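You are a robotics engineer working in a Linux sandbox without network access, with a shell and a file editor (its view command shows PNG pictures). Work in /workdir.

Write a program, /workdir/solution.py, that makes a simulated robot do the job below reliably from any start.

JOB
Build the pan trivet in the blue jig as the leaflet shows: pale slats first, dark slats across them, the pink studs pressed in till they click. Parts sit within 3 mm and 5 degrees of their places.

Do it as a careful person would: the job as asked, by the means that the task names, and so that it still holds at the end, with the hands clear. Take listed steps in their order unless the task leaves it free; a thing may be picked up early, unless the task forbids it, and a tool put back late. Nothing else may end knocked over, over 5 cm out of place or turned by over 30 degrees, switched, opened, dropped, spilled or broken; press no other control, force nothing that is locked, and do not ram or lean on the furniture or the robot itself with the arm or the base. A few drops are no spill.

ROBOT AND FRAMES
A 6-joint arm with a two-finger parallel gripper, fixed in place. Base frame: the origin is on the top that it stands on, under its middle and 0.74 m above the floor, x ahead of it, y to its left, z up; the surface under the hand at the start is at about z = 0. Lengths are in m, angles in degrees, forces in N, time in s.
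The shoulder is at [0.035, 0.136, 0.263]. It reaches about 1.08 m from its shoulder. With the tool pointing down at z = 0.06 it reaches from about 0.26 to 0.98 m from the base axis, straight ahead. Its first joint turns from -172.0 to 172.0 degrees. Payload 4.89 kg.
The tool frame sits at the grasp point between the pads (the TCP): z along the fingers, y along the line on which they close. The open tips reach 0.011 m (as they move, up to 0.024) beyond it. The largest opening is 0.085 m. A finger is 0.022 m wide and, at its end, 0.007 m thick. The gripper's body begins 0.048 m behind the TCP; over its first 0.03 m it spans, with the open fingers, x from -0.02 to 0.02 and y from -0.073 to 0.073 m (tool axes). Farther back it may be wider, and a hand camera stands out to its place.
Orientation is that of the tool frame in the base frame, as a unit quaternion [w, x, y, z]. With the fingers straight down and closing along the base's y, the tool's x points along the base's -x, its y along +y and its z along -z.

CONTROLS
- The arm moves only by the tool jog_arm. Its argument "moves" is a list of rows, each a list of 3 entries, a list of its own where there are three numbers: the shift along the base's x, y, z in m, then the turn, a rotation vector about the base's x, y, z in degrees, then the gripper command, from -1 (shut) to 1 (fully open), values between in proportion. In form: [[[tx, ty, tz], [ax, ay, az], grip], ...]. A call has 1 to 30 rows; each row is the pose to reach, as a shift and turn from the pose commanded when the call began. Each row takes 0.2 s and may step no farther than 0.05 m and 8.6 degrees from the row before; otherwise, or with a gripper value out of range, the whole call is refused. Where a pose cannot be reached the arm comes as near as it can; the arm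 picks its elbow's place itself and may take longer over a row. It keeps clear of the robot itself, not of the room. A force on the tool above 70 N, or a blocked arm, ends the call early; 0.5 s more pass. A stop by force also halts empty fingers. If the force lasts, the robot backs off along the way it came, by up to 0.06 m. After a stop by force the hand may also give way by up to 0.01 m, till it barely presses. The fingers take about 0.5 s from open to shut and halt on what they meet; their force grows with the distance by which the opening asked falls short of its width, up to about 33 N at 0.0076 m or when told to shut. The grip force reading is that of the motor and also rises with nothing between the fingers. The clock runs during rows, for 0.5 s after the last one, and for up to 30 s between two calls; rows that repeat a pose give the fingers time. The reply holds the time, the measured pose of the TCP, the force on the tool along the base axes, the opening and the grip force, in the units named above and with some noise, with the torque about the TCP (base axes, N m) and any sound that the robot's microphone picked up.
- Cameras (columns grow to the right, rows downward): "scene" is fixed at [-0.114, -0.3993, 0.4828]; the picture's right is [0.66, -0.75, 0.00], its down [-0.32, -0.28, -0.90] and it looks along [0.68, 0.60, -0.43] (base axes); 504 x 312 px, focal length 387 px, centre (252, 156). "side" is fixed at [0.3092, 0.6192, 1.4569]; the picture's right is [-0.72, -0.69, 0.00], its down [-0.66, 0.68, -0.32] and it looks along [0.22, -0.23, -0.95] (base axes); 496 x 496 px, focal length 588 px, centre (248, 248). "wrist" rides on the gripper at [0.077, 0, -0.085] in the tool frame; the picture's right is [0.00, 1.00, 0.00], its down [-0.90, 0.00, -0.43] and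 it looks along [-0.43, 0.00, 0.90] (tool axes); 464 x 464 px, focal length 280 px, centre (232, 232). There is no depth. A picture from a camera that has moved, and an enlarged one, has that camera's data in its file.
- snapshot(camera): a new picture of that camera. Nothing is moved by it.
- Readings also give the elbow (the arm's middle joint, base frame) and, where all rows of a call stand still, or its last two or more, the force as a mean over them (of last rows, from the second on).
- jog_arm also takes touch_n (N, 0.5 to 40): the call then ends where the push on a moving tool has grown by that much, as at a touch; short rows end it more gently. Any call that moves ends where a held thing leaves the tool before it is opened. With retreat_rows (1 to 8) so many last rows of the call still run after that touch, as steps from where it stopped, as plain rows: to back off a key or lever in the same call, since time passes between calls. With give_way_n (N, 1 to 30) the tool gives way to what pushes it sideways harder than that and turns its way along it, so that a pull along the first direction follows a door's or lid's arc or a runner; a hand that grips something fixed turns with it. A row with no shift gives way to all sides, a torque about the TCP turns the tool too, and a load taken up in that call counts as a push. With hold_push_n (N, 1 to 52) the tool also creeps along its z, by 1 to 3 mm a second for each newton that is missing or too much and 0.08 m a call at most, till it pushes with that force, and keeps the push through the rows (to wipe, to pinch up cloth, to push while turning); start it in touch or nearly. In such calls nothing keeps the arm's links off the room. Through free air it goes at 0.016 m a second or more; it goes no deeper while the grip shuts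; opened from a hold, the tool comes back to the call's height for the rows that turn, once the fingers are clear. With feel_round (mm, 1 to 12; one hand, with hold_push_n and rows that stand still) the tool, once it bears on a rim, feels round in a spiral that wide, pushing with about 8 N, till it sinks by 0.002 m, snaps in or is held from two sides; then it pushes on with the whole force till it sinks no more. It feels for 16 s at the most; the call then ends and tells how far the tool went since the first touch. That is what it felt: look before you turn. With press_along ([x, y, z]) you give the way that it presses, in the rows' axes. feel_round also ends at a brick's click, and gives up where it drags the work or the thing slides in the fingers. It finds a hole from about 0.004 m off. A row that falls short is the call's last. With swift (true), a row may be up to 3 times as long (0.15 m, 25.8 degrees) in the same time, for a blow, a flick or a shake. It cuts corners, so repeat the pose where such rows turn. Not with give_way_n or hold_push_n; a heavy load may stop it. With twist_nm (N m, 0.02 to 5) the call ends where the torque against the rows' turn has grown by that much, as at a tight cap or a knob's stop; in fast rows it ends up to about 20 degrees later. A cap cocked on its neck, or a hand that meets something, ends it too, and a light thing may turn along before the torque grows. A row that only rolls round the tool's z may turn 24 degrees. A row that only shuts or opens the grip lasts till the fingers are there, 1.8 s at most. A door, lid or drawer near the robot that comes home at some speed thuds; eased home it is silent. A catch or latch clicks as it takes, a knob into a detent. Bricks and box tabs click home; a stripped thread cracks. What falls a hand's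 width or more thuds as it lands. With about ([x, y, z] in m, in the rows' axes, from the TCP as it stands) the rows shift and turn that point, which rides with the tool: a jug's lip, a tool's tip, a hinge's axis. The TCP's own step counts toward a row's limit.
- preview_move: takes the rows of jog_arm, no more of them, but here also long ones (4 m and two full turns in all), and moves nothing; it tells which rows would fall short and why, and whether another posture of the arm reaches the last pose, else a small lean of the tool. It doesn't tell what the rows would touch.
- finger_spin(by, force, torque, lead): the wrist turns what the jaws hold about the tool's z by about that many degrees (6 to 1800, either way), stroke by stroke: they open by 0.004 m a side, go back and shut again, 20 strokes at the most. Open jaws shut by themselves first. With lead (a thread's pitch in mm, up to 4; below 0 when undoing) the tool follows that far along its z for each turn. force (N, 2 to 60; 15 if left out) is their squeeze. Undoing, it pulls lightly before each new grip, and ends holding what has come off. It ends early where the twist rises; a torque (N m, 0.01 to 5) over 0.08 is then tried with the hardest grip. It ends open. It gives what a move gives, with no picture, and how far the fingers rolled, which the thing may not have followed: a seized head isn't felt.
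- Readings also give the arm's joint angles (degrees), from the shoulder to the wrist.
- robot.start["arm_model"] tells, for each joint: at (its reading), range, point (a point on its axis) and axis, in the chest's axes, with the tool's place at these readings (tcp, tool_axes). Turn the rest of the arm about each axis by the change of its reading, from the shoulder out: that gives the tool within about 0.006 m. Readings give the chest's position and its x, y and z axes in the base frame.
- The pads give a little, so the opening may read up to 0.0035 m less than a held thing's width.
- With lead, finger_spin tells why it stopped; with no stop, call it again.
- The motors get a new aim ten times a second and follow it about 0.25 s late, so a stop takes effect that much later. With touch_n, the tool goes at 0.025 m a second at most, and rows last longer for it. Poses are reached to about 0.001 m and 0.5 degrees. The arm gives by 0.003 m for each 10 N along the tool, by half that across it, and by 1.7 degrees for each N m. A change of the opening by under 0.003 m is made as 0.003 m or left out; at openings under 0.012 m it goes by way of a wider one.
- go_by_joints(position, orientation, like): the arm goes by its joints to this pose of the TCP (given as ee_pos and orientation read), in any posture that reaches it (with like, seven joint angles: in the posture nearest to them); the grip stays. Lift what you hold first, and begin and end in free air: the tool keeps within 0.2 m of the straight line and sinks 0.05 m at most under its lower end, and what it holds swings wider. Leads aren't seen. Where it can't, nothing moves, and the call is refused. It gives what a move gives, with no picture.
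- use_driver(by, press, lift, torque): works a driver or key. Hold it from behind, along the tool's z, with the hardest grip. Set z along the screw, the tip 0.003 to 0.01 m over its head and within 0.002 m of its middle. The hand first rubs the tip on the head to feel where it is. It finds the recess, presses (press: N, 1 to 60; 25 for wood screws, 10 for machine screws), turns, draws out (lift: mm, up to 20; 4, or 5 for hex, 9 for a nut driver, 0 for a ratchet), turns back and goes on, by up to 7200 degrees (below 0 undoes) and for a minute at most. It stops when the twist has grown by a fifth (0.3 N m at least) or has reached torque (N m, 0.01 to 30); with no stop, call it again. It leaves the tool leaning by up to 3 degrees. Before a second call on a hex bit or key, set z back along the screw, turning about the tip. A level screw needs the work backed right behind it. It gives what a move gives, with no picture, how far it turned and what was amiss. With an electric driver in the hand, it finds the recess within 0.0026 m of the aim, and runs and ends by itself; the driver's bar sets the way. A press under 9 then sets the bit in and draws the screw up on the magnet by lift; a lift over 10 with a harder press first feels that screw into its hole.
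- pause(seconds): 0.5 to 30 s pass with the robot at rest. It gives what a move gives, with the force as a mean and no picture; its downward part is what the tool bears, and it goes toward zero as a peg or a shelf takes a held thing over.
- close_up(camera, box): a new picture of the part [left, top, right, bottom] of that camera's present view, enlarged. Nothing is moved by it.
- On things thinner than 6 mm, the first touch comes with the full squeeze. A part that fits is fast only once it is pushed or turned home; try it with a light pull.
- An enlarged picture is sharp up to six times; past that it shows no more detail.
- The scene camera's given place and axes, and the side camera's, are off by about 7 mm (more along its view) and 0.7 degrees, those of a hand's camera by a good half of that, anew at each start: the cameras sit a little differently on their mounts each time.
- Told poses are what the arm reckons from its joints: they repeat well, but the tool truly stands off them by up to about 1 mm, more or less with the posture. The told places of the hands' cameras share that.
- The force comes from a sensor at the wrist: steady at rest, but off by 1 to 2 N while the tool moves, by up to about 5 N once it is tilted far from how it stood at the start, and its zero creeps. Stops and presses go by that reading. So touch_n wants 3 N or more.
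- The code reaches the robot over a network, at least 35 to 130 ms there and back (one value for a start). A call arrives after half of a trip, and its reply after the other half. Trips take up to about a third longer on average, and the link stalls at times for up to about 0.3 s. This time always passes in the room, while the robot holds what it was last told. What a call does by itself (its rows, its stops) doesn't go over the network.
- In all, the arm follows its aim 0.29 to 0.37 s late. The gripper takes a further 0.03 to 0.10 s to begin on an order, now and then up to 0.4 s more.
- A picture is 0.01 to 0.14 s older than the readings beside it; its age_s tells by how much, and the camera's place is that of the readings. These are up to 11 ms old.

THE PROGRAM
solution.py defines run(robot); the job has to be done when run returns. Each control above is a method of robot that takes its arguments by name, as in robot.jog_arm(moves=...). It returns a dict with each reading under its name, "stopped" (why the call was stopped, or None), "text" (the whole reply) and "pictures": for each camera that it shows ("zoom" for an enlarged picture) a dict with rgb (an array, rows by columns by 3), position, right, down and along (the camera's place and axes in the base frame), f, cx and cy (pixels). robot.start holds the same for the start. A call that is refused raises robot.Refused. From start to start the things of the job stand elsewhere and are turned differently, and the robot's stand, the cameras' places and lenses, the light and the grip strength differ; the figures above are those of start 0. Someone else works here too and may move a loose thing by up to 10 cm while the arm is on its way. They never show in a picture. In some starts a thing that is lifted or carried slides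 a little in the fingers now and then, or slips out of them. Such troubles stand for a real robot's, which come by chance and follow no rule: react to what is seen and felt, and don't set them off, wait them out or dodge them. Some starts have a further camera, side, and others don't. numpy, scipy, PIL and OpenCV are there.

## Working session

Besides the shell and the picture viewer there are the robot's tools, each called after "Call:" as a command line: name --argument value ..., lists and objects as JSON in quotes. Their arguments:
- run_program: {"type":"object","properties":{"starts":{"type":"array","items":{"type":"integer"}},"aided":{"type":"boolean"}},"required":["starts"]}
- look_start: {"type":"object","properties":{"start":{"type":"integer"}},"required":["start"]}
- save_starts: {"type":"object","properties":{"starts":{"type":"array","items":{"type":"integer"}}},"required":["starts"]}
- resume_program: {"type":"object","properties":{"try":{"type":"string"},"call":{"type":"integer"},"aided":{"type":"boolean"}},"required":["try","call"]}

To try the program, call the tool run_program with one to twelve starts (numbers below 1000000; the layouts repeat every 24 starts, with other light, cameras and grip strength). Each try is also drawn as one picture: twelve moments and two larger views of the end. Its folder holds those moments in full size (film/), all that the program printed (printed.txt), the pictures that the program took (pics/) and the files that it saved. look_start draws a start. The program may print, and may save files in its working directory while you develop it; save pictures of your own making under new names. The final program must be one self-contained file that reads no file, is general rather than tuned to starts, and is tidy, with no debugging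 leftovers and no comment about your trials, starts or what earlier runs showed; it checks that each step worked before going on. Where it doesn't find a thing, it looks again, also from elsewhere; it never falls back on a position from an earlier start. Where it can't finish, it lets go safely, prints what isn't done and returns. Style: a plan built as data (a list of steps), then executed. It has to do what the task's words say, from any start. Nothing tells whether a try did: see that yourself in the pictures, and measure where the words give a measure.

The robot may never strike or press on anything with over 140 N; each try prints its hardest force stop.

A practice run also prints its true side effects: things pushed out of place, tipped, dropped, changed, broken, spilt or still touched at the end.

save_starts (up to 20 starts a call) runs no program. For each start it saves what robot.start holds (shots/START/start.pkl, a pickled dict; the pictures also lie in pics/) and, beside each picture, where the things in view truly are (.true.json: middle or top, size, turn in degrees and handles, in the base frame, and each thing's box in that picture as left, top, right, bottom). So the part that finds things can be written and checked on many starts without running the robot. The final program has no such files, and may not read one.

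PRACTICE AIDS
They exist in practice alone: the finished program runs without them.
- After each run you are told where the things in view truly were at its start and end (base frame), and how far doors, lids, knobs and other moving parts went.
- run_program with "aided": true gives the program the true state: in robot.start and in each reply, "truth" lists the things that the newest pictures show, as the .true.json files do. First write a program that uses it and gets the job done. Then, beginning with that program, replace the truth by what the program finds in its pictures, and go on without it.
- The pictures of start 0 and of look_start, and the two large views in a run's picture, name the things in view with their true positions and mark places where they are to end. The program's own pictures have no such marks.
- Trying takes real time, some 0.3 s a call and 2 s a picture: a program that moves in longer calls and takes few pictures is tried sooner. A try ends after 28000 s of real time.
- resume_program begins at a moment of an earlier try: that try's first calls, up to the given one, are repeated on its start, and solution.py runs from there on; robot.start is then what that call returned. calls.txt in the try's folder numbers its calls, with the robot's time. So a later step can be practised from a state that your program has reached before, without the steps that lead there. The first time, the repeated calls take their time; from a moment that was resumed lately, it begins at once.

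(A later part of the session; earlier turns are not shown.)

```bash
cd /workdir && cat dev/src/d_vision.py dev/src/e_grasp.py
```

```text
# ---------------------------------------------------------------- seeing

CAMERA = shift(77, 0, -85) @ turn("y", -25.5) @ turn("z", 90)
BLUENESS = np.array([[-1.0], [0.0], [1.0]])

# How far a part may be from where it is thought to be: along and about three axes (mm, degrees).
RESTING, ANYHOW = (9, 9, 0.3, 0.4, 0.4, 6), (9, 9, 9, 9, 9, 9)
IN_HAND, PINCHED = (7, 0.5, 2.5, 0.7, 2.5, 0.5), (4, 0.3, 0.15, 0.3, 0.4, 0.3)


@dataclass
class Eye:
    """What is known of the wrist camera: its place on the tool, and the table's tint in it."""
    mount: np.ndarray = field(default_factory=CAMERA.copy)
    tint: np.ndarray = field(default_factory=lambda: np.zeros(2))


class View:
    """A picture of the wrist camera with the tool pose that it was taken from."""

    def __init__(self, eye, picture, position, opening):
        self.eye = eye
        u, _, v = np.linalg.svd(np.array([picture["right"], picture["down"], picture["along"]]).T)
        self.tool = frame(u @ v @ CAMERA[:3, :3].T, position)
        self.focal = picture["f"]
        self.centre = np.array([picture["cx"], picture["cy"]]) - 0.5
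        self.image = cv2.GaussianBlur(picture["rgb"].astype(np.float32), (0, 0), 0.6)
        self.size = np.array(self.image.shape[1::-1])
        smooth = cv2.GaussianBlur(self.image, (0, 0), 0.7)
        shade = np.array([13, 38], np.float32) / (np.maximum(smooth[..., 1:2], 45) + 30)
        self.chroma = -np.diff(np.log(smooth + 6), axis=2) - shade
        self.hand = hand_boxes(opening).at(self.tool).grown(1.2)
        self.clear = 1 - self.covered(self.hand)

    def screen(self, tall):
        """For a look at the table: marks as clear the pixels that neither the robot nor these boxes cover."""
        links = solve_arm(self.tool[None])[2]
        self.clear = 1 - self.covered(self.hand + Boxes(links.frames[0, :1], links.halves[:1]) + tall)
        return self

    @property
    def camera(self):
        return self.tool @ self.eye.mount

    def project(self, points, camera=None):
        camera = self.camera if camera is None else camera
        local = (points - camera[:3, 3]) @ camera[:3, :3]
        return local[..., :2] / np.maximum(local[..., 2:], MM) * self.focal + self.centre

    def on_plane(self, pixels, height):
        rays = np.insert((pixels - self.centre) / self.focal, 2, 1, axis=-1) @ self.camera[:3, :3].T
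        return self.camera[:3, 3] + rays * (height - self.camera[2, 3]) / rays[..., 2:]

    def covered(self, boxes):
        """The mask of the pixels that these boxes cover."""
        mask = np.zeros(self.size[::-1], np.float32)
        t = np.linspace(0, 1, 12)[:, None, None, None]
        for corners in boxes.corners():
            points = (corners[:, None] * t + corners * (1 - t)).reshape(-1, 3)
            points = points[(points - self.camera[:3, 3]) @ self.camera[:3, 2] > 0.02]
            if len(points):
                cv2.fillConvexPoly(mask, cv2.convexHull(np.round(self.project(points)).astype(np.int32)), 1)
        return mask

    def mask(self, colour):
        """Where the picture shows this colour. The tints are taken against the table's in like shade."""
        red, yellow = np.moveaxis(self.chroma - self.eye.tint, 2, 0)
        r, g, b = np.moveaxis(self.image, 2, 0)
        pink = (red > 0.4) & (red - yellow > 0.95) & (r > 14)
        wood = ((red > 0.08) & (yellow > -0.25) & (r > 22)) | ((r > 250) & (yellow > 0.07))
        pale = yellow > 0.5 * red
        return {"pink": pink, "wood": wood, "pale": wood & pale, "dark": wood & ~pale,
                "blue": (red < -0.18) & (red + yellow < -0.5) & (b > 30),
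                "paper": (np.abs(red + 0.02) < 0.09) & (yellow < -0.06) & (g > 60),
                }[colour].astype(np.float32)

    def evidence(self, colour, others):
        """Where a part of this colour may show, and where that can be told beside the other parts.

        Light thrown back blurs the line between pale and dark, so it is drawn only over a known slat."""
        def over(*colours):
            return self.covered(boxes_of(part for part in others if part.colour in colours).grown(1.5))

        if colour in ("pale", "dark"):
            unlike = "dark" if colour == "pale" else "pale"
            return self.mask("wood") * (1 - over(unlike) * self.mask(unlike)), self.clear * (1 - over(colour))
        return self.mask(colour), self.clear * (1 - over(colour))


def sample(image, pixels):
    """The image's values at these places; 0 outside it."""
    pixels = np.clip(pixels, -9, 9999).astype(np.float32)
    flat = pixels.reshape(-1, pixels.shape[-2], 2)
    return cv2.remap(image, flat, None, cv2.INTER_LINEAR).reshape(pixels.shape[:-1] + image.shape[2:])


def table_tint(views):
    """The commonest tint of the pixels that are bright but not burnt out."""
    return np.median(np.concatenate([v.chroma[(v.clear > 0) & (v.image[..., 1] > 100) & (v.image.max(2) < 248)]
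                                     for v in views]), axis=0)


@dataclass
class Chart:
    """A map of a level plane, reaching so many millimetres to either side of the origin's frame."""
    origin: np.ndarray
    reach: tuple
    cell: float
    height: float

    def draw(self, views, colour, others):
        """For each cell, whether all the views that see it show the colour there; in between if none sees it."""
        x, y = np.meshgrid(*[np.arange(-r, r + 1, self.cell) for r in self.reach])
        points = place(self.origin, np.stack([x, y, 0 * x + self.height], -1) * MM)
        votes = []
        for view in views:
            (mask, clear), pixels = view.evidence(colour, others), view.project(points)
            votes.append(np.where(sample(clear, pixels) > 0.99, sample(mask, pixels), 2))
        least = np.min(votes, axis=0)
        return np.where(least < 2, least, 0.3).astype(np.float32)

    def pose(self, column, row, degrees=0.0):
        return self.origin @ shift(column * self.cell - self.reach[0], row * self.cell - self.reach[1]) @ turn("z", degrees)

    def rectangles(self, views, colour, sizes, least, others=()):
        """Rectangles of this colour and these sizes that stand out, as (size, pose, score), best first."""
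        values, found = self.draw(views, colour, others), []
        for size in sizes:
            half_x, half_y = size[0] / 2, size[1] / 2
            span = int((np.hypot(half_x, half_y) + 16) / self.cell)
            x, y = np.mgrid[-span:span + 1, -span:span + 1][::-1] * self.cell
            angles, scores = np.arange(0, 180, 2.5), []
            for a in np.radians(angles):
                u, v = np.abs(x * np.cos(a) + y * np.sin(a)) - half_x, np.abs(y * np.cos(a) - x * np.sin(a)) - half_y
                inside, ends, sides = (u < 0) & (v < 0), (u > 3) & (u < 12) & (v < 0), (u < 0) & (v > 3) & (v < 10)
                kernel = inside / inside.sum() - 0.5 * ends / ends.sum() - 0.5 * sides / sides.sum()
                scores.append(cv2.filter2D(values, -1, kernel.astype(np.float32), borderType=cv2.BORDER_CONSTANT))
            best, which = np.max(scores, axis=0), np.argmax(scores, axis=0)
            for row, column in np.argwhere((best > least) & (best == cv2.dilate(best, np.ones((5, 5))))):
                found.append((size, self.pose(column, row, angles[which[row, column]]), best[row, column]))
        chosen = []
        for size, pose, score in sorted(found, key=lambda item: -item[2]):
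            if all(block(size).at(pose[None]).gap(block(s).at(p)) > -6 * MM for s, p, _ in chosen):
                chosen.append((size, pose, score))
        return chosen


def find_edges(view, points, directions, outward, reach, evidence, channels=np.eye(3)):
    """Looks across each predicted edge point for the border of the colour that the evidence shows.

    Returns the pixels found, the edges' normals in the picture, which points could be looked at,
    and which of them showed an edge."""
    pixels = view.project(points)
    along = unit(view.project(points + directions * MM) - pixels)
    normals = along[:, ::-1] * [1, -1]
    normals *= np.sign(dot(normals, view.project(points + outward * MM) - pixels))[:, None]
    steps = np.arange(-reach - 2.5, reach + 2.6, 0.5)
    strip = pixels[:, None] + normals[:, None] * steps[:, None]
    profile = sum(sample(view.image, strip + k * along[:, None]) for k in (-1, 0, 1)) @ channels / 3
    slope = length(profile[:, 6:-4] - profile[:, 4:-6])
    belongs, clear = sample(evidence[0], strip), sample(evidence[1], strip) > 0.99
    border = (belongs[:, :-10] - belongs[:, 10:]) * clear[:, :-10] * clear[:, 10:]
    peak = (slope[:, 1:-1] >= slope[:, :-2]) & (slope[:, 1:-1] >= slope[:, 2:])
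    merit = peak * (border[:, 1:-1] > 0.4) * slope[:, 1:-1] / (1 + (steps[6:-6] / reach) ** 2)
    best, rows = merit.argmax(1) + 1, np.arange(len(points))
    a, b, c = (slope[rows, best + k] for k in (-1, 0, 1))
    offsets = steps[best + 5] + 0.25 * (a - c) / np.minimum(a - 2 * b + c, -1e-6)
    middle = len(steps) // 2
    return pixels + normals * offsets[:, None], normals, clear[:, middle - 5:middle + 6].all(1), merit.max(1) > 3


def plate_rim(jig, camera, size):
    """Points on the plate's far upper edges as the camera sees them: (points, directions, outward)."""
    eye = place(inv(jig), camera[:3, 3])
    rows = []
    for axis, side in itertools.product((0, 1), (-1, 1)):
        outward, along = side * np.eye(3)[axis], np.eye(3)[1 - axis]
        if eye @ outward < size[axis] / 2 * MM:
            rows += [((outward + t * along) * (np.array(size) / 2 - PLATE_ROUNDING) + (size[2] - PLATE_ROUNDING) * UP,
                      along, outward) for t in np.linspace(-0.95, 0.95, 50)]
    axes, along, outward = np.array(rows).swapaxes(0, 1)
    normals = unit(np.cross(axes * MM - eye, along))
    normals *= np.sign(dot(normals, outward))[:, None]
    return place(jig, axes * MM + normals * PLATE_ROUNDING * MM), along @ jig[:3, :3].T, normals @ jig[:3, :3].T


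def match_rim(views, pose, size, reach):
    """Finds the edges of a blue plate. Returns the function that gives their misfits for a pose and a mount."""
    matches = []
    for view in views:
        points, directions, outward = plate_rim(pose, view.camera, size)
        pixels, normals, _, found = find_edges(view, points, directions, outward, reach, view.evidence("blue", ()), BLUENESS)
        matches.append((view, place(inv(pose), points[found]), pixels[found], normals[found]))
    return lambda pose, mount: np.concatenate([dot(view.project(place(pose, points), view.tool @ mount) - pixels, normals)
                                               for view, points, pixels, normals in matches])


def calibrate(eye, views, jig):
    """Fits the jig's pose and the camera's mount to the plate's edges; returns the pose and the misfit (px)."""
    spread = np.array([6, 6, 6, 0.7, 0.7, 0.7, 50, 50, 0.3, 0.01, 0.01, 20])
    guess, x = jig, np.zeros(12)
    for reach in (24, 14, 7, 3, 2):
        misfit = match_rim(views, jig, PLATE, reach)
        x = solve(lambda x: misfit(guess @ nudge(x[6:]), CAMERA @ nudge(x[:6])), x, spread, reach / 6, 3.0)
        eye.mount, jig = CAMERA @ nudge(x[:6]), guess @ nudge(x[6:])
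    errors = np.abs(misfit(jig, eye.mount))
    return jig, np.median(errors) if len(errors) > 50 * len(views) else np.inf


def fit_rack(eye, views, pose):
    """Refines a rack's pose on its far upper edges."""
    for reach in (4, 2):
        misfit = match_rim(views, pose, RACK, reach)
        pose = pose @ nudge(solve(lambda x: misfit(pose @ nudge(x), eye.mount), np.zeros(6),
                                  np.array([5, 5, 0.01, 0.01, 0.01, 5]), reach / 3))
    return pose


def solve(misfit, start, spread, tolerance, noise=1.0):
    """Robust least squares in pixels; each unknown is expected within `spread` of zero."""
    def residuals(x):
        errors = misfit(x)
        return np.r_[np.sign(errors) * tolerance * np.sqrt(np.log1p((errors / tolerance) ** 2)), noise * x / spread]
    return least_squares(residuals, start, x_scale=np.minimum(spread, 1.0), xtol=1e-4, ftol=1e-4, max_nfev=40).x


def find_leaflet(views, jig):
    """The frame at the middle of the sheet's lower edge, from where the paper ends; None if it isn't seen."""
    half = SHEET_WIDTH / 2
    lean = turn("x", -SHEET_LEAN)

    def strips(margin):
        x, z = np.linspace(8 - half, half - 8, 20), np.linspace(15, 90, 5)
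        low = np.c_[x, 0 * x, 0 * x + 8] if margin < 0 else np.c_[x, 0 * x - 8, 0 * x]
        sides = np.array([(s * (half + margin), 0, h) for s in (-1, 1) for h in z])
        return np.concatenate([place(lean, low * MM) if margin < 0 else low * MM, place(lean, sides * MM)])

    points = np.concatenate([strips(-8), strips(12)])
    weights = np.repeat([1.0, -1.0], len(points) // 2) * 2 / len(points)
    masks = [view.mask("paper") * view.clear for view in views]
    foot, score = jig @ shift(0, 220), 0
    for x, y, spin in (grid(np.arange(-300, 301, 12), np.arange(-100, 101, 8), np.arange(-12, 13, 3)),
                       grid(np.arange(-12, 13, 3), np.arange(-8, 9, 2), np.arange(-2, 3))):
        feet = foot @ shift(x, y) @ turn("z", spin)
        world = np.einsum("nij,kj->nki", feet[:, :3, :3], points) + feet[:, None, :3, 3]
        pixels = [view.project(world) for view in views]
        seen = sum(sample(view.clear, p) for view, p in zip(views, pixels))
        scores = sum(sample(mask, p) for mask, p in zip(masks, pixels)) / np.maximum(seen, 1) @ weights
        score = scores.max()
        good = scores > score - 0.02
        foot = foot @ shift(x[good].mean(), y[good].mean()) @ turn("z", spin[good].mean())
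    return foot if score > 0.5 else None


def find_slats(views, chart, kinds, others, least):
    """Slats of these kinds that the chart shows beside the other parts, as (score, slat), best first."""
    found = []
    for colour in sorted({colour for colour, _ in kinds}):
        sizes = [(size, SLAT_WIDTH, 9) for size in (LONG, SHORT)]
        for (size, _, _), pose, score in chart.rectangles(views, colour, sizes, least, others):
            pose = pose @ shift(z=chart.height)
            spine = (pose @ shift(np.linspace(-0.45, 0.45, 40) * size))[None, :, :3, 3]
            votes = {c: sum(sample(view.mask(c) * view.clear, view.project(spine)).sum() for view in views)
                     for c in ("pale", "dark")}
            if colour == max(votes, key=votes.get) and (colour, size) in kinds:
                found.append((score, Part(colour, size, pose)))
    return sorted(found, key=lambda item: -item[0])


def pink_patches(view, others, least):
    """The outlines of the pink patches of at least this area that are none of the other parts."""
    mask, clear = view.evidence("pink", others)
    patches = cv2.morphologyEx((mask * (clear + 1 - view.clear)).astype(np.uint8), cv2.MORPH_OPEN, np.ones((3, 3)))
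    contours = cv2.findContours(patches, cv2.RETR_EXTERNAL, cv2.CHAIN_APPROX_NONE)[0]
    return [contour[:, 0].astype(float) for contour in contours if cv2.contourArea(contour) >= least]


def find_studs(views, jig, reach, others):
    """Rough places of loose studs: the points where the lines of sight to pink patches meet."""
    sights = [(view, outline.mean(0)) for view in views for outline in pink_patches(view, others, 12)
              if sample(view.clear, outline[None]).min() > 0.99]
    studs = []
    while sights:
        points = np.array([view.on_plane(pixel, height * MM) for view, pixel in sights for height in (8, 18, 28, 40)])
        eyes = np.array([view.camera[:3, 3] for view, _ in sights])
        misses = length(np.cross(points[:, None] - eyes, unit(points[::4] - eyes)))
        best = (np.maximum(1 - misses / 0.012, 0).sum(1) - 5 * points[:, 2]).argmax()
        if (np.abs(place(inv(jig), points[best])[:2]) < np.array(reach) * MM).all():
            studs.append(Part("pink", 0, frame(np.eye(3), points[best] - MM * UP)))
        sights = [sight for sight, miss in zip(sights, misses[best]) if miss > 0.012]
    return studs


def hidden(points, eye, boxes):
    """Which of the points lie behind one of the boxes as seen from the eye."""
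    start = np.einsum("nji,nj->ni", boxes.frames[:, :3, :3], eye - boxes.frames[:, :3, 3])
    rays = np.einsum("nji,kj->kni", boxes.frames[:, :3, :3], points - eye) + 1e-9
    t = np.stack([(-boxes.halves - start) / rays, (boxes.halves - start) / rays])
    enter, leave = t.min(0).max(-1), t.max(0).min(-1)
    return ((enter < leave) & (enter < 0.99) & (leave > 0)).any(1)


def slat_rim(slat, eye):
    """The slat's outline as seen from a point in its own frame: (points, directions, outward)."""
    points, directions, one, other = slat_edges(slat)
    beyond = 2 * (points + 0.4 * MM * (one + other)) - eye
    rim = (dot(eye - points, one) * dot(eye - points, other) < 0) & ~hidden(beyond, eye, slat_solid(slat))
    return points[rim], directions[rim], (one + other)[rim]


def stud_rim(eye):
    """The stud's outline as seen from a point in its own frame: (points, directions, outward)."""
    axes = np.linalg.svd(eye[None])[2]

    def flat(points):
        local = (points - eye) @ axes.T
        return (local[:, 1:] / local[:, :1] * length(eye) / MM).astype(np.float32)

    hulls = [body[cv2.convexHull(flat(body), returnPoints=False)[:, 0]] for body in stud_outlines()]
    rows = []
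    for hull, other in (hulls, hulls[::-1]):
        runs = np.roll(hull, -1, 0) - hull
        ends = np.cumsum(length(np.diff(flat(np.vstack([hull, hull[:1]])), axis=0)))
        at = np.interp(np.arange(0, ends[-1], 0.7), np.r_[0, ends], np.arange(len(hull) + 1))
        i = at.astype(int) % len(hull)
        points = hull[i] + runs[i] * (at % 1)[:, None]
        shown = [cv2.pointPolygonTest(flat(other), p.tolist(), True) < -0.6 for p in flat(points)]
        rows.append(np.stack([points, unit(runs[i]), unit(points - hull.mean(0))])[:, shown])
    return np.concatenate(rows, axis=1)


def track(views, part, doubt, reaches, others=(), axes=np.eye(3)):
    """Fits a part's pose to its outline, within the doubt along and about the axes, looking for edges
    as far off as each of the reaches (px) in turn. Returns the pose and the share of the outline that fits.

    Blur makes an outline swell or shrink by up to a pixel; that is a seventh unknown."""
    pivot = frame(axes, part.pose[:3, 3])
    x, local, covers = np.zeros(7), inv(pivot) @ part.pose, boxes_of(others).grown(-0.5)
    evidence = [view.evidence(part.colour, others) for view in views]
    for reach in reaches:
        pose, matches, looked = pivot @ nudge(x[:6]) @ local, [], 0
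        for view, shown in zip(views, evidence):
            eye = place(inv(pose), view.camera[:3, 3])
            rim = np.array(stud_rim(eye) if part.is_stud else slat_rim(part, eye))
            rim = rim[:, ~hidden(place(pose, rim[0]), view.camera[:3, 3], covers)]
            if rim.size:
                pixels, normals, open_, found = find_edges(view, place(pose, rim[0]), *rim[1:] @ pose[:3, :3].T, reach, shown)
                matches.append((view, rim[0, found], pixels[found], normals[found]))
                looked += open_.sum()
        if sum(len(match[1]) for match in matches) < 12:
            return part.pose, 0.0

        def misfit(x):
            pose = pivot @ nudge(x[:6]) @ local
            return np.concatenate([dot(view.project(place(pose, points)) - pixels, normals) + np.tanh(x[6])
                                   for view, points, pixels, normals in matches])

        x = solve(misfit, x, np.r_[doubt, 2.0], reach / 3)
    return pivot @ nudge(x[:6]) @ local, (np.abs(misfit(x)) < 0.65 * reaches[-1]).sum() / max(looked, 30)


def settle_slat(views, slat, others):
    """Fits a slat as lying on the table. It is sure if it fits well, and better than on any other side."""
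    lying = frame(slat.pose[:3, :3], np.r_[slat.pose[:2, 3], SLAT_HEIGHT / 2 * MM])
    pose, share = track(views, slat.at(lying), RESTING, (4, 2, 2), others)
    rivals = pose @ shift(z=np.array([1, 0, 1]) * (SLAT_WIDTH - SLAT_HEIGHT) / 2) @ turn("x", np.array([90.0, 180, 270]))
    if share > 0.7 and all(share > track(views, slat.at(rival), RESTING, (3, 2), others)[1] + 0.05 for rival in rivals):
        slat.pose, slat.sure = pose, True


def locate_slat(views, slat, others):
    """The pose of a slat near this one that may lie at any height and on any side, and how well it fits."""
    below = frame(np.eye(3), slat.pose[:3, 3] * [1, 1, 0])
    found = [item for height in SLAT_LEVELS
             for item in find_slats(views, Chart(below, (200, 200), 2, height), [slat.kind], others, 0.35)[:1]]
    guesses = [slat] + [guess for _, guess in sorted(found, key=lambda item: -item[0])[:2]]
    fits = [track(views, guess.at(guess.pose @ turn("x", roll)), ANYHOW, (12, 6, 3, 2), others)
            for guess in guesses for roll in np.arange(0, 360, 90.0)]
    return max(fits, key=lambda fit: fit[1])


def stud_frame(origin, axis, across=UP):
    """A stud's frame with this axis, its x as near to `across` as can be."""
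    y = unit(np.cross(axis, across + [1e-4, 0, 0]))
    return frame(np.stack([np.cross(y, axis), y, axis], -1), origin)


def guess_stud(view, near, others):
    """The two likeliest poses of the stud that shows nearest to this point.

    Each trial direction of its axis is compared with the patch by its widths."""
    outlines = pink_patches(view, others, (4 * MM * view.focal / length(near - view.camera[:3, 3])) ** 2)
    if not outlines:
        return []
    outline = min(outlines, key=lambda o: length(o.mean(0) - view.project(near)))
    camera = view.camera[:3, 3]
    ray = view.on_plane(outline.mean(0), camera[2] - 1) - camera
    ray = unit(ray) * length(near - camera)
    a = np.linspace(0, 2 * np.pi, 48, endpoint=False)
    ways = np.stack([np.cos(a), np.sin(a)])
    trials = stud_frame(camera + ray, np.r_[np.c_[ways.T, 0 * a], [UP, -UP]])
    middle = view.project(camera + ray)
    seen, ranked = ((outline - middle) @ ways).max(0), []
    for pose in trials:
        widths = ((view.project(place(pose, stud_outlines().reshape(-1, 3))) - middle) @ ways).max(0)
        terms = np.c_[widths, ways.T]
        scale, du, dv = fitted = np.linalg.lstsq(terms, seen, rcond=None)[0]
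        across = view.camera[:3, :2] @ [du, dv] * (ray @ view.camera[:3, 2]) / view.focal
        ranked.append((np.abs(terms @ fitted - seen).mean(), frame(pose[:3, :3], camera + (ray + across) / scale)))
    return [pose for _, pose in sorted(ranked, key=lambda item: item[0])[:2]]


def locate_stud(views, stud, others):
    """The pose of a stud near this one, and how well it fits. Where no pin shows, it is taken to point down."""
    guesses = [pose for view in views for pose in guess_stud(view, stud.pose[:3, 3], others)]
    fits = [track(views, stud.at(pose), ANYHOW, (20, 8, 4, 3), others) for pose in guesses]
    return max(fits, key=lambda fit: fit[1] + 0.04 * fit[0][2, 2], default=(stud.pose, 0.0))


def settle_stud(views, stud, others, holes):
    """Sets a stud level or upright on what it seems to rest on. It is sure if it still fits like that.

    Its pin can point down only in one of the holes or with its tip on the table."""
    axis, tops = stud.pose[:3, 2], np.array([0, PLATE[2], LUG_TOP, TRIVET_TOP])
    if axis[2] > 0.7 and distance(stud.pose, holes).min() > 8 * MM and abs(stud.pose[2, 3] / MM - PIN_LENGTH) > 2.5:
        stud.pose, axis = stud.pose @ shift(z=HEAD_HEIGHT) @ turn("x", 180.0), -axis
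    if axis[2] > 0.7:
        axis, heights = UP, np.array([PIN_LENGTH, RACK[2], TRIVET_TOP])
    elif axis[2] < -0.7:
        axis, heights = -UP, tops + HEAD_HEIGHT
    else:
        axis, heights = unit(axis * [1, 1, 0]), tops + HEAD_RADIUS
    height = heights[np.abs(heights * MM - stud.pose[2, 3]).argmin()] * MM
    origin = views[0].on_plane(views[0].project(stud.pose[:3, 3]), height)
    pose, share = track(views, stud.at(stud_frame(origin, axis)), RESTING, (8, 4, 3), others)
    stud.sure = share > 0.75
    if stud.sure:
        stud.pose = pose
    stud.pose = stud_frame(stud.pose[:3, 3], stud.pose[:3, 2])


# ---------------------------------------------------------------- choosing grasps

PAD_HALF = 11
FINGERS_BACK = DOWN @ shift(z=-fingertip(0))
WAY_IN, WAY_UP = shift(z=-50), 15 * MM * UP


@dataclass
class Grasps:
    """Tool poses in a part's frame with a cost for each, and by how much the tool may roll sideways (degrees)."""
    poses: np.ndarray
    costs: np.ndarray
    rolls: tuple = (0,)


@dataclass
class Pick:
    """How to take a part and where to: the tool's pose on it, and that pose in the part's frame once held."""
    tool: np.ndarray
    opening: float
    grasp: np.ndarray
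    goal: np.ndarray


def slat_grasps(slat, sides, pitches, depths):
    """Grasps on a slat's teeth from these sides (degrees round it), with the tool pitched along it and
    the pads reaching so deep. The camera is to be over the slat's near end."""
    spots = [s for s in (-60, -20, 20, 60) if abs(s) < slat.size / 2]
    side, along, pitch, depth = grid(sides, spots, pitches, depths)
    top = np.where(side % 180, SLAT_WIDTH, SLAT_HEIGHT) / 2
    height = top - depth + PAD_HALF * np.abs(np.sin(np.radians(pitch)))
    grasps = turn("x", side) @ shift(along, 0, height) @ turn("y", pitch) @ FINGERS_BACK
    cameras = grasps @ CAMERA
    end = (inv(cameras) @ shift(-slat.size / 2))[:, :3, 3]
    unseen = (end[:, 1] / end[:, 2] < -0.7) | (end[:, 1] / end[:, 2] > 0)
    beyond = cameras[:, 0, 3] < -slat.size / 2 * MM
    return Grasps(grasps, np.abs(along) / 25 + np.abs(pitch) / 8 + (max(depths) - depth) / 2 + 8 * unseen + 2 * beyond)


def fitting_grasps(part):
    """The grasps with which a part can be put into its seat.

    A stud is held across its head with its pin left free. A lying one is taken with the tool
    leaning one way, and set in with it leaning the other way."""
    if part.colour == "pale":
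        return slat_grasps(part, [0], np.arange(-30, 31, 10), [14])
    if part.colour == "dark":
        return slat_grasps(part, [0], [-10, 0, 10], [7])
    if part.pose[2, 2] > 0.9:
        spin, lean = grid(np.arange(0, 360, 15), (0, 15, 30))
        tips = turn("z", spin) @ shift(-5.0 * (lean > 0), 0, 2 + PAD_HALF * np.sin(np.radians(lean)))
        return Grasps(tips @ turn("y", lean) @ FINGERS_BACK, lean / 8)
    lean, flip = grid((30, 37, 45, 52, 60), (0, 180))
    tips = shift(PAD_HALF * np.cos(np.radians(lean)) + 1.2 - HEAD_RADIUS, 0, PAD_HALF * np.sin(np.radians(lean)) - 3.5)
    return Grasps(tips @ turn("y", lean) @ turn("z", flip) @ FINGERS_BACK, np.abs(lean - 45) / 10)


def carrying_grasps(part):
    """Grasps that hold a part anyhow, to turn it over or to move it to a place with more room."""
    if not part.is_stud:
        grasps = slat_grasps(part, [0, 90, 180, 270], np.arange(-50, 51, 10), [14, 11])
        return replace(grasps, rolls=(0, -8, 8, -15, 15, -22, 22))
    spin, lean, slide, depth = grid(np.arange(0, 360, 7.5), np.arange(-60, 61, 7.5), np.arange(-10.5, 11, 1.5), (2, 5))
    middle = place(part.pose, np.array([0, 0, 3 * MM]))
    level = frame(turn("z", heading(part.pose @ turn("z", 90.0)))[:3, :3], middle)
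    tools = level @ turn("z", spin) @ turn("y", lean) @ shift(slide, 0, -depth) @ FINGERS_BACK
    awry = np.abs(np.sin(np.radians(2 * spin))) * 4 + np.abs(np.cos(np.radians(spin)))
    return Grasps(inv(part.pose) @ tools, awry + np.abs(lean) / 15 + np.abs(slide) / 6 + (slide / 6) ** 4 + (depth < 5))


def stances(part, rolls):
    """Poses from which a part may be taken alike, with a cost for each.

    A slat that is gripped with the tool rolled sideways more or less rights itself between the pads."""
    if part.is_stud:
        return part.pose[None], np.zeros(1)
    spin, roll = grid((0, 180), rolls)
    pivot = moved(part.pose, 6 * MM * UP)
    return pivot @ turn("x", roll) @ inv(pivot) @ part.pose @ turn("z", spin), np.abs(roll) / 4


def lean_of(poses):
    return np.degrees(np.arccos(np.clip(-poses[..., 2, 2], -1, 1)))


def crowding(gaps):
    """The cost of passing so near to things."""
    return np.where(gaps < 0.6 * MM, np.inf, 1.5 * np.maximum(4 - gaps / MM, 0))


def strain(poses):
    """The cost of having a joint near its limit at these poses."""
    margins = np.abs(solve_arm(poses)[0][..., None] - JOINT_LIMITS).min((1, 2))
    return np.maximum(10 - margins, 0) / 4


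def effort(start, poses):
    """The cost of the joints' way from one pose to each of the others, and of their standing there."""
    return np.abs(solve_arm(poses)[0] - solve_arm(start[None])[0]).max(-1) / 150 + strain(poses)
```

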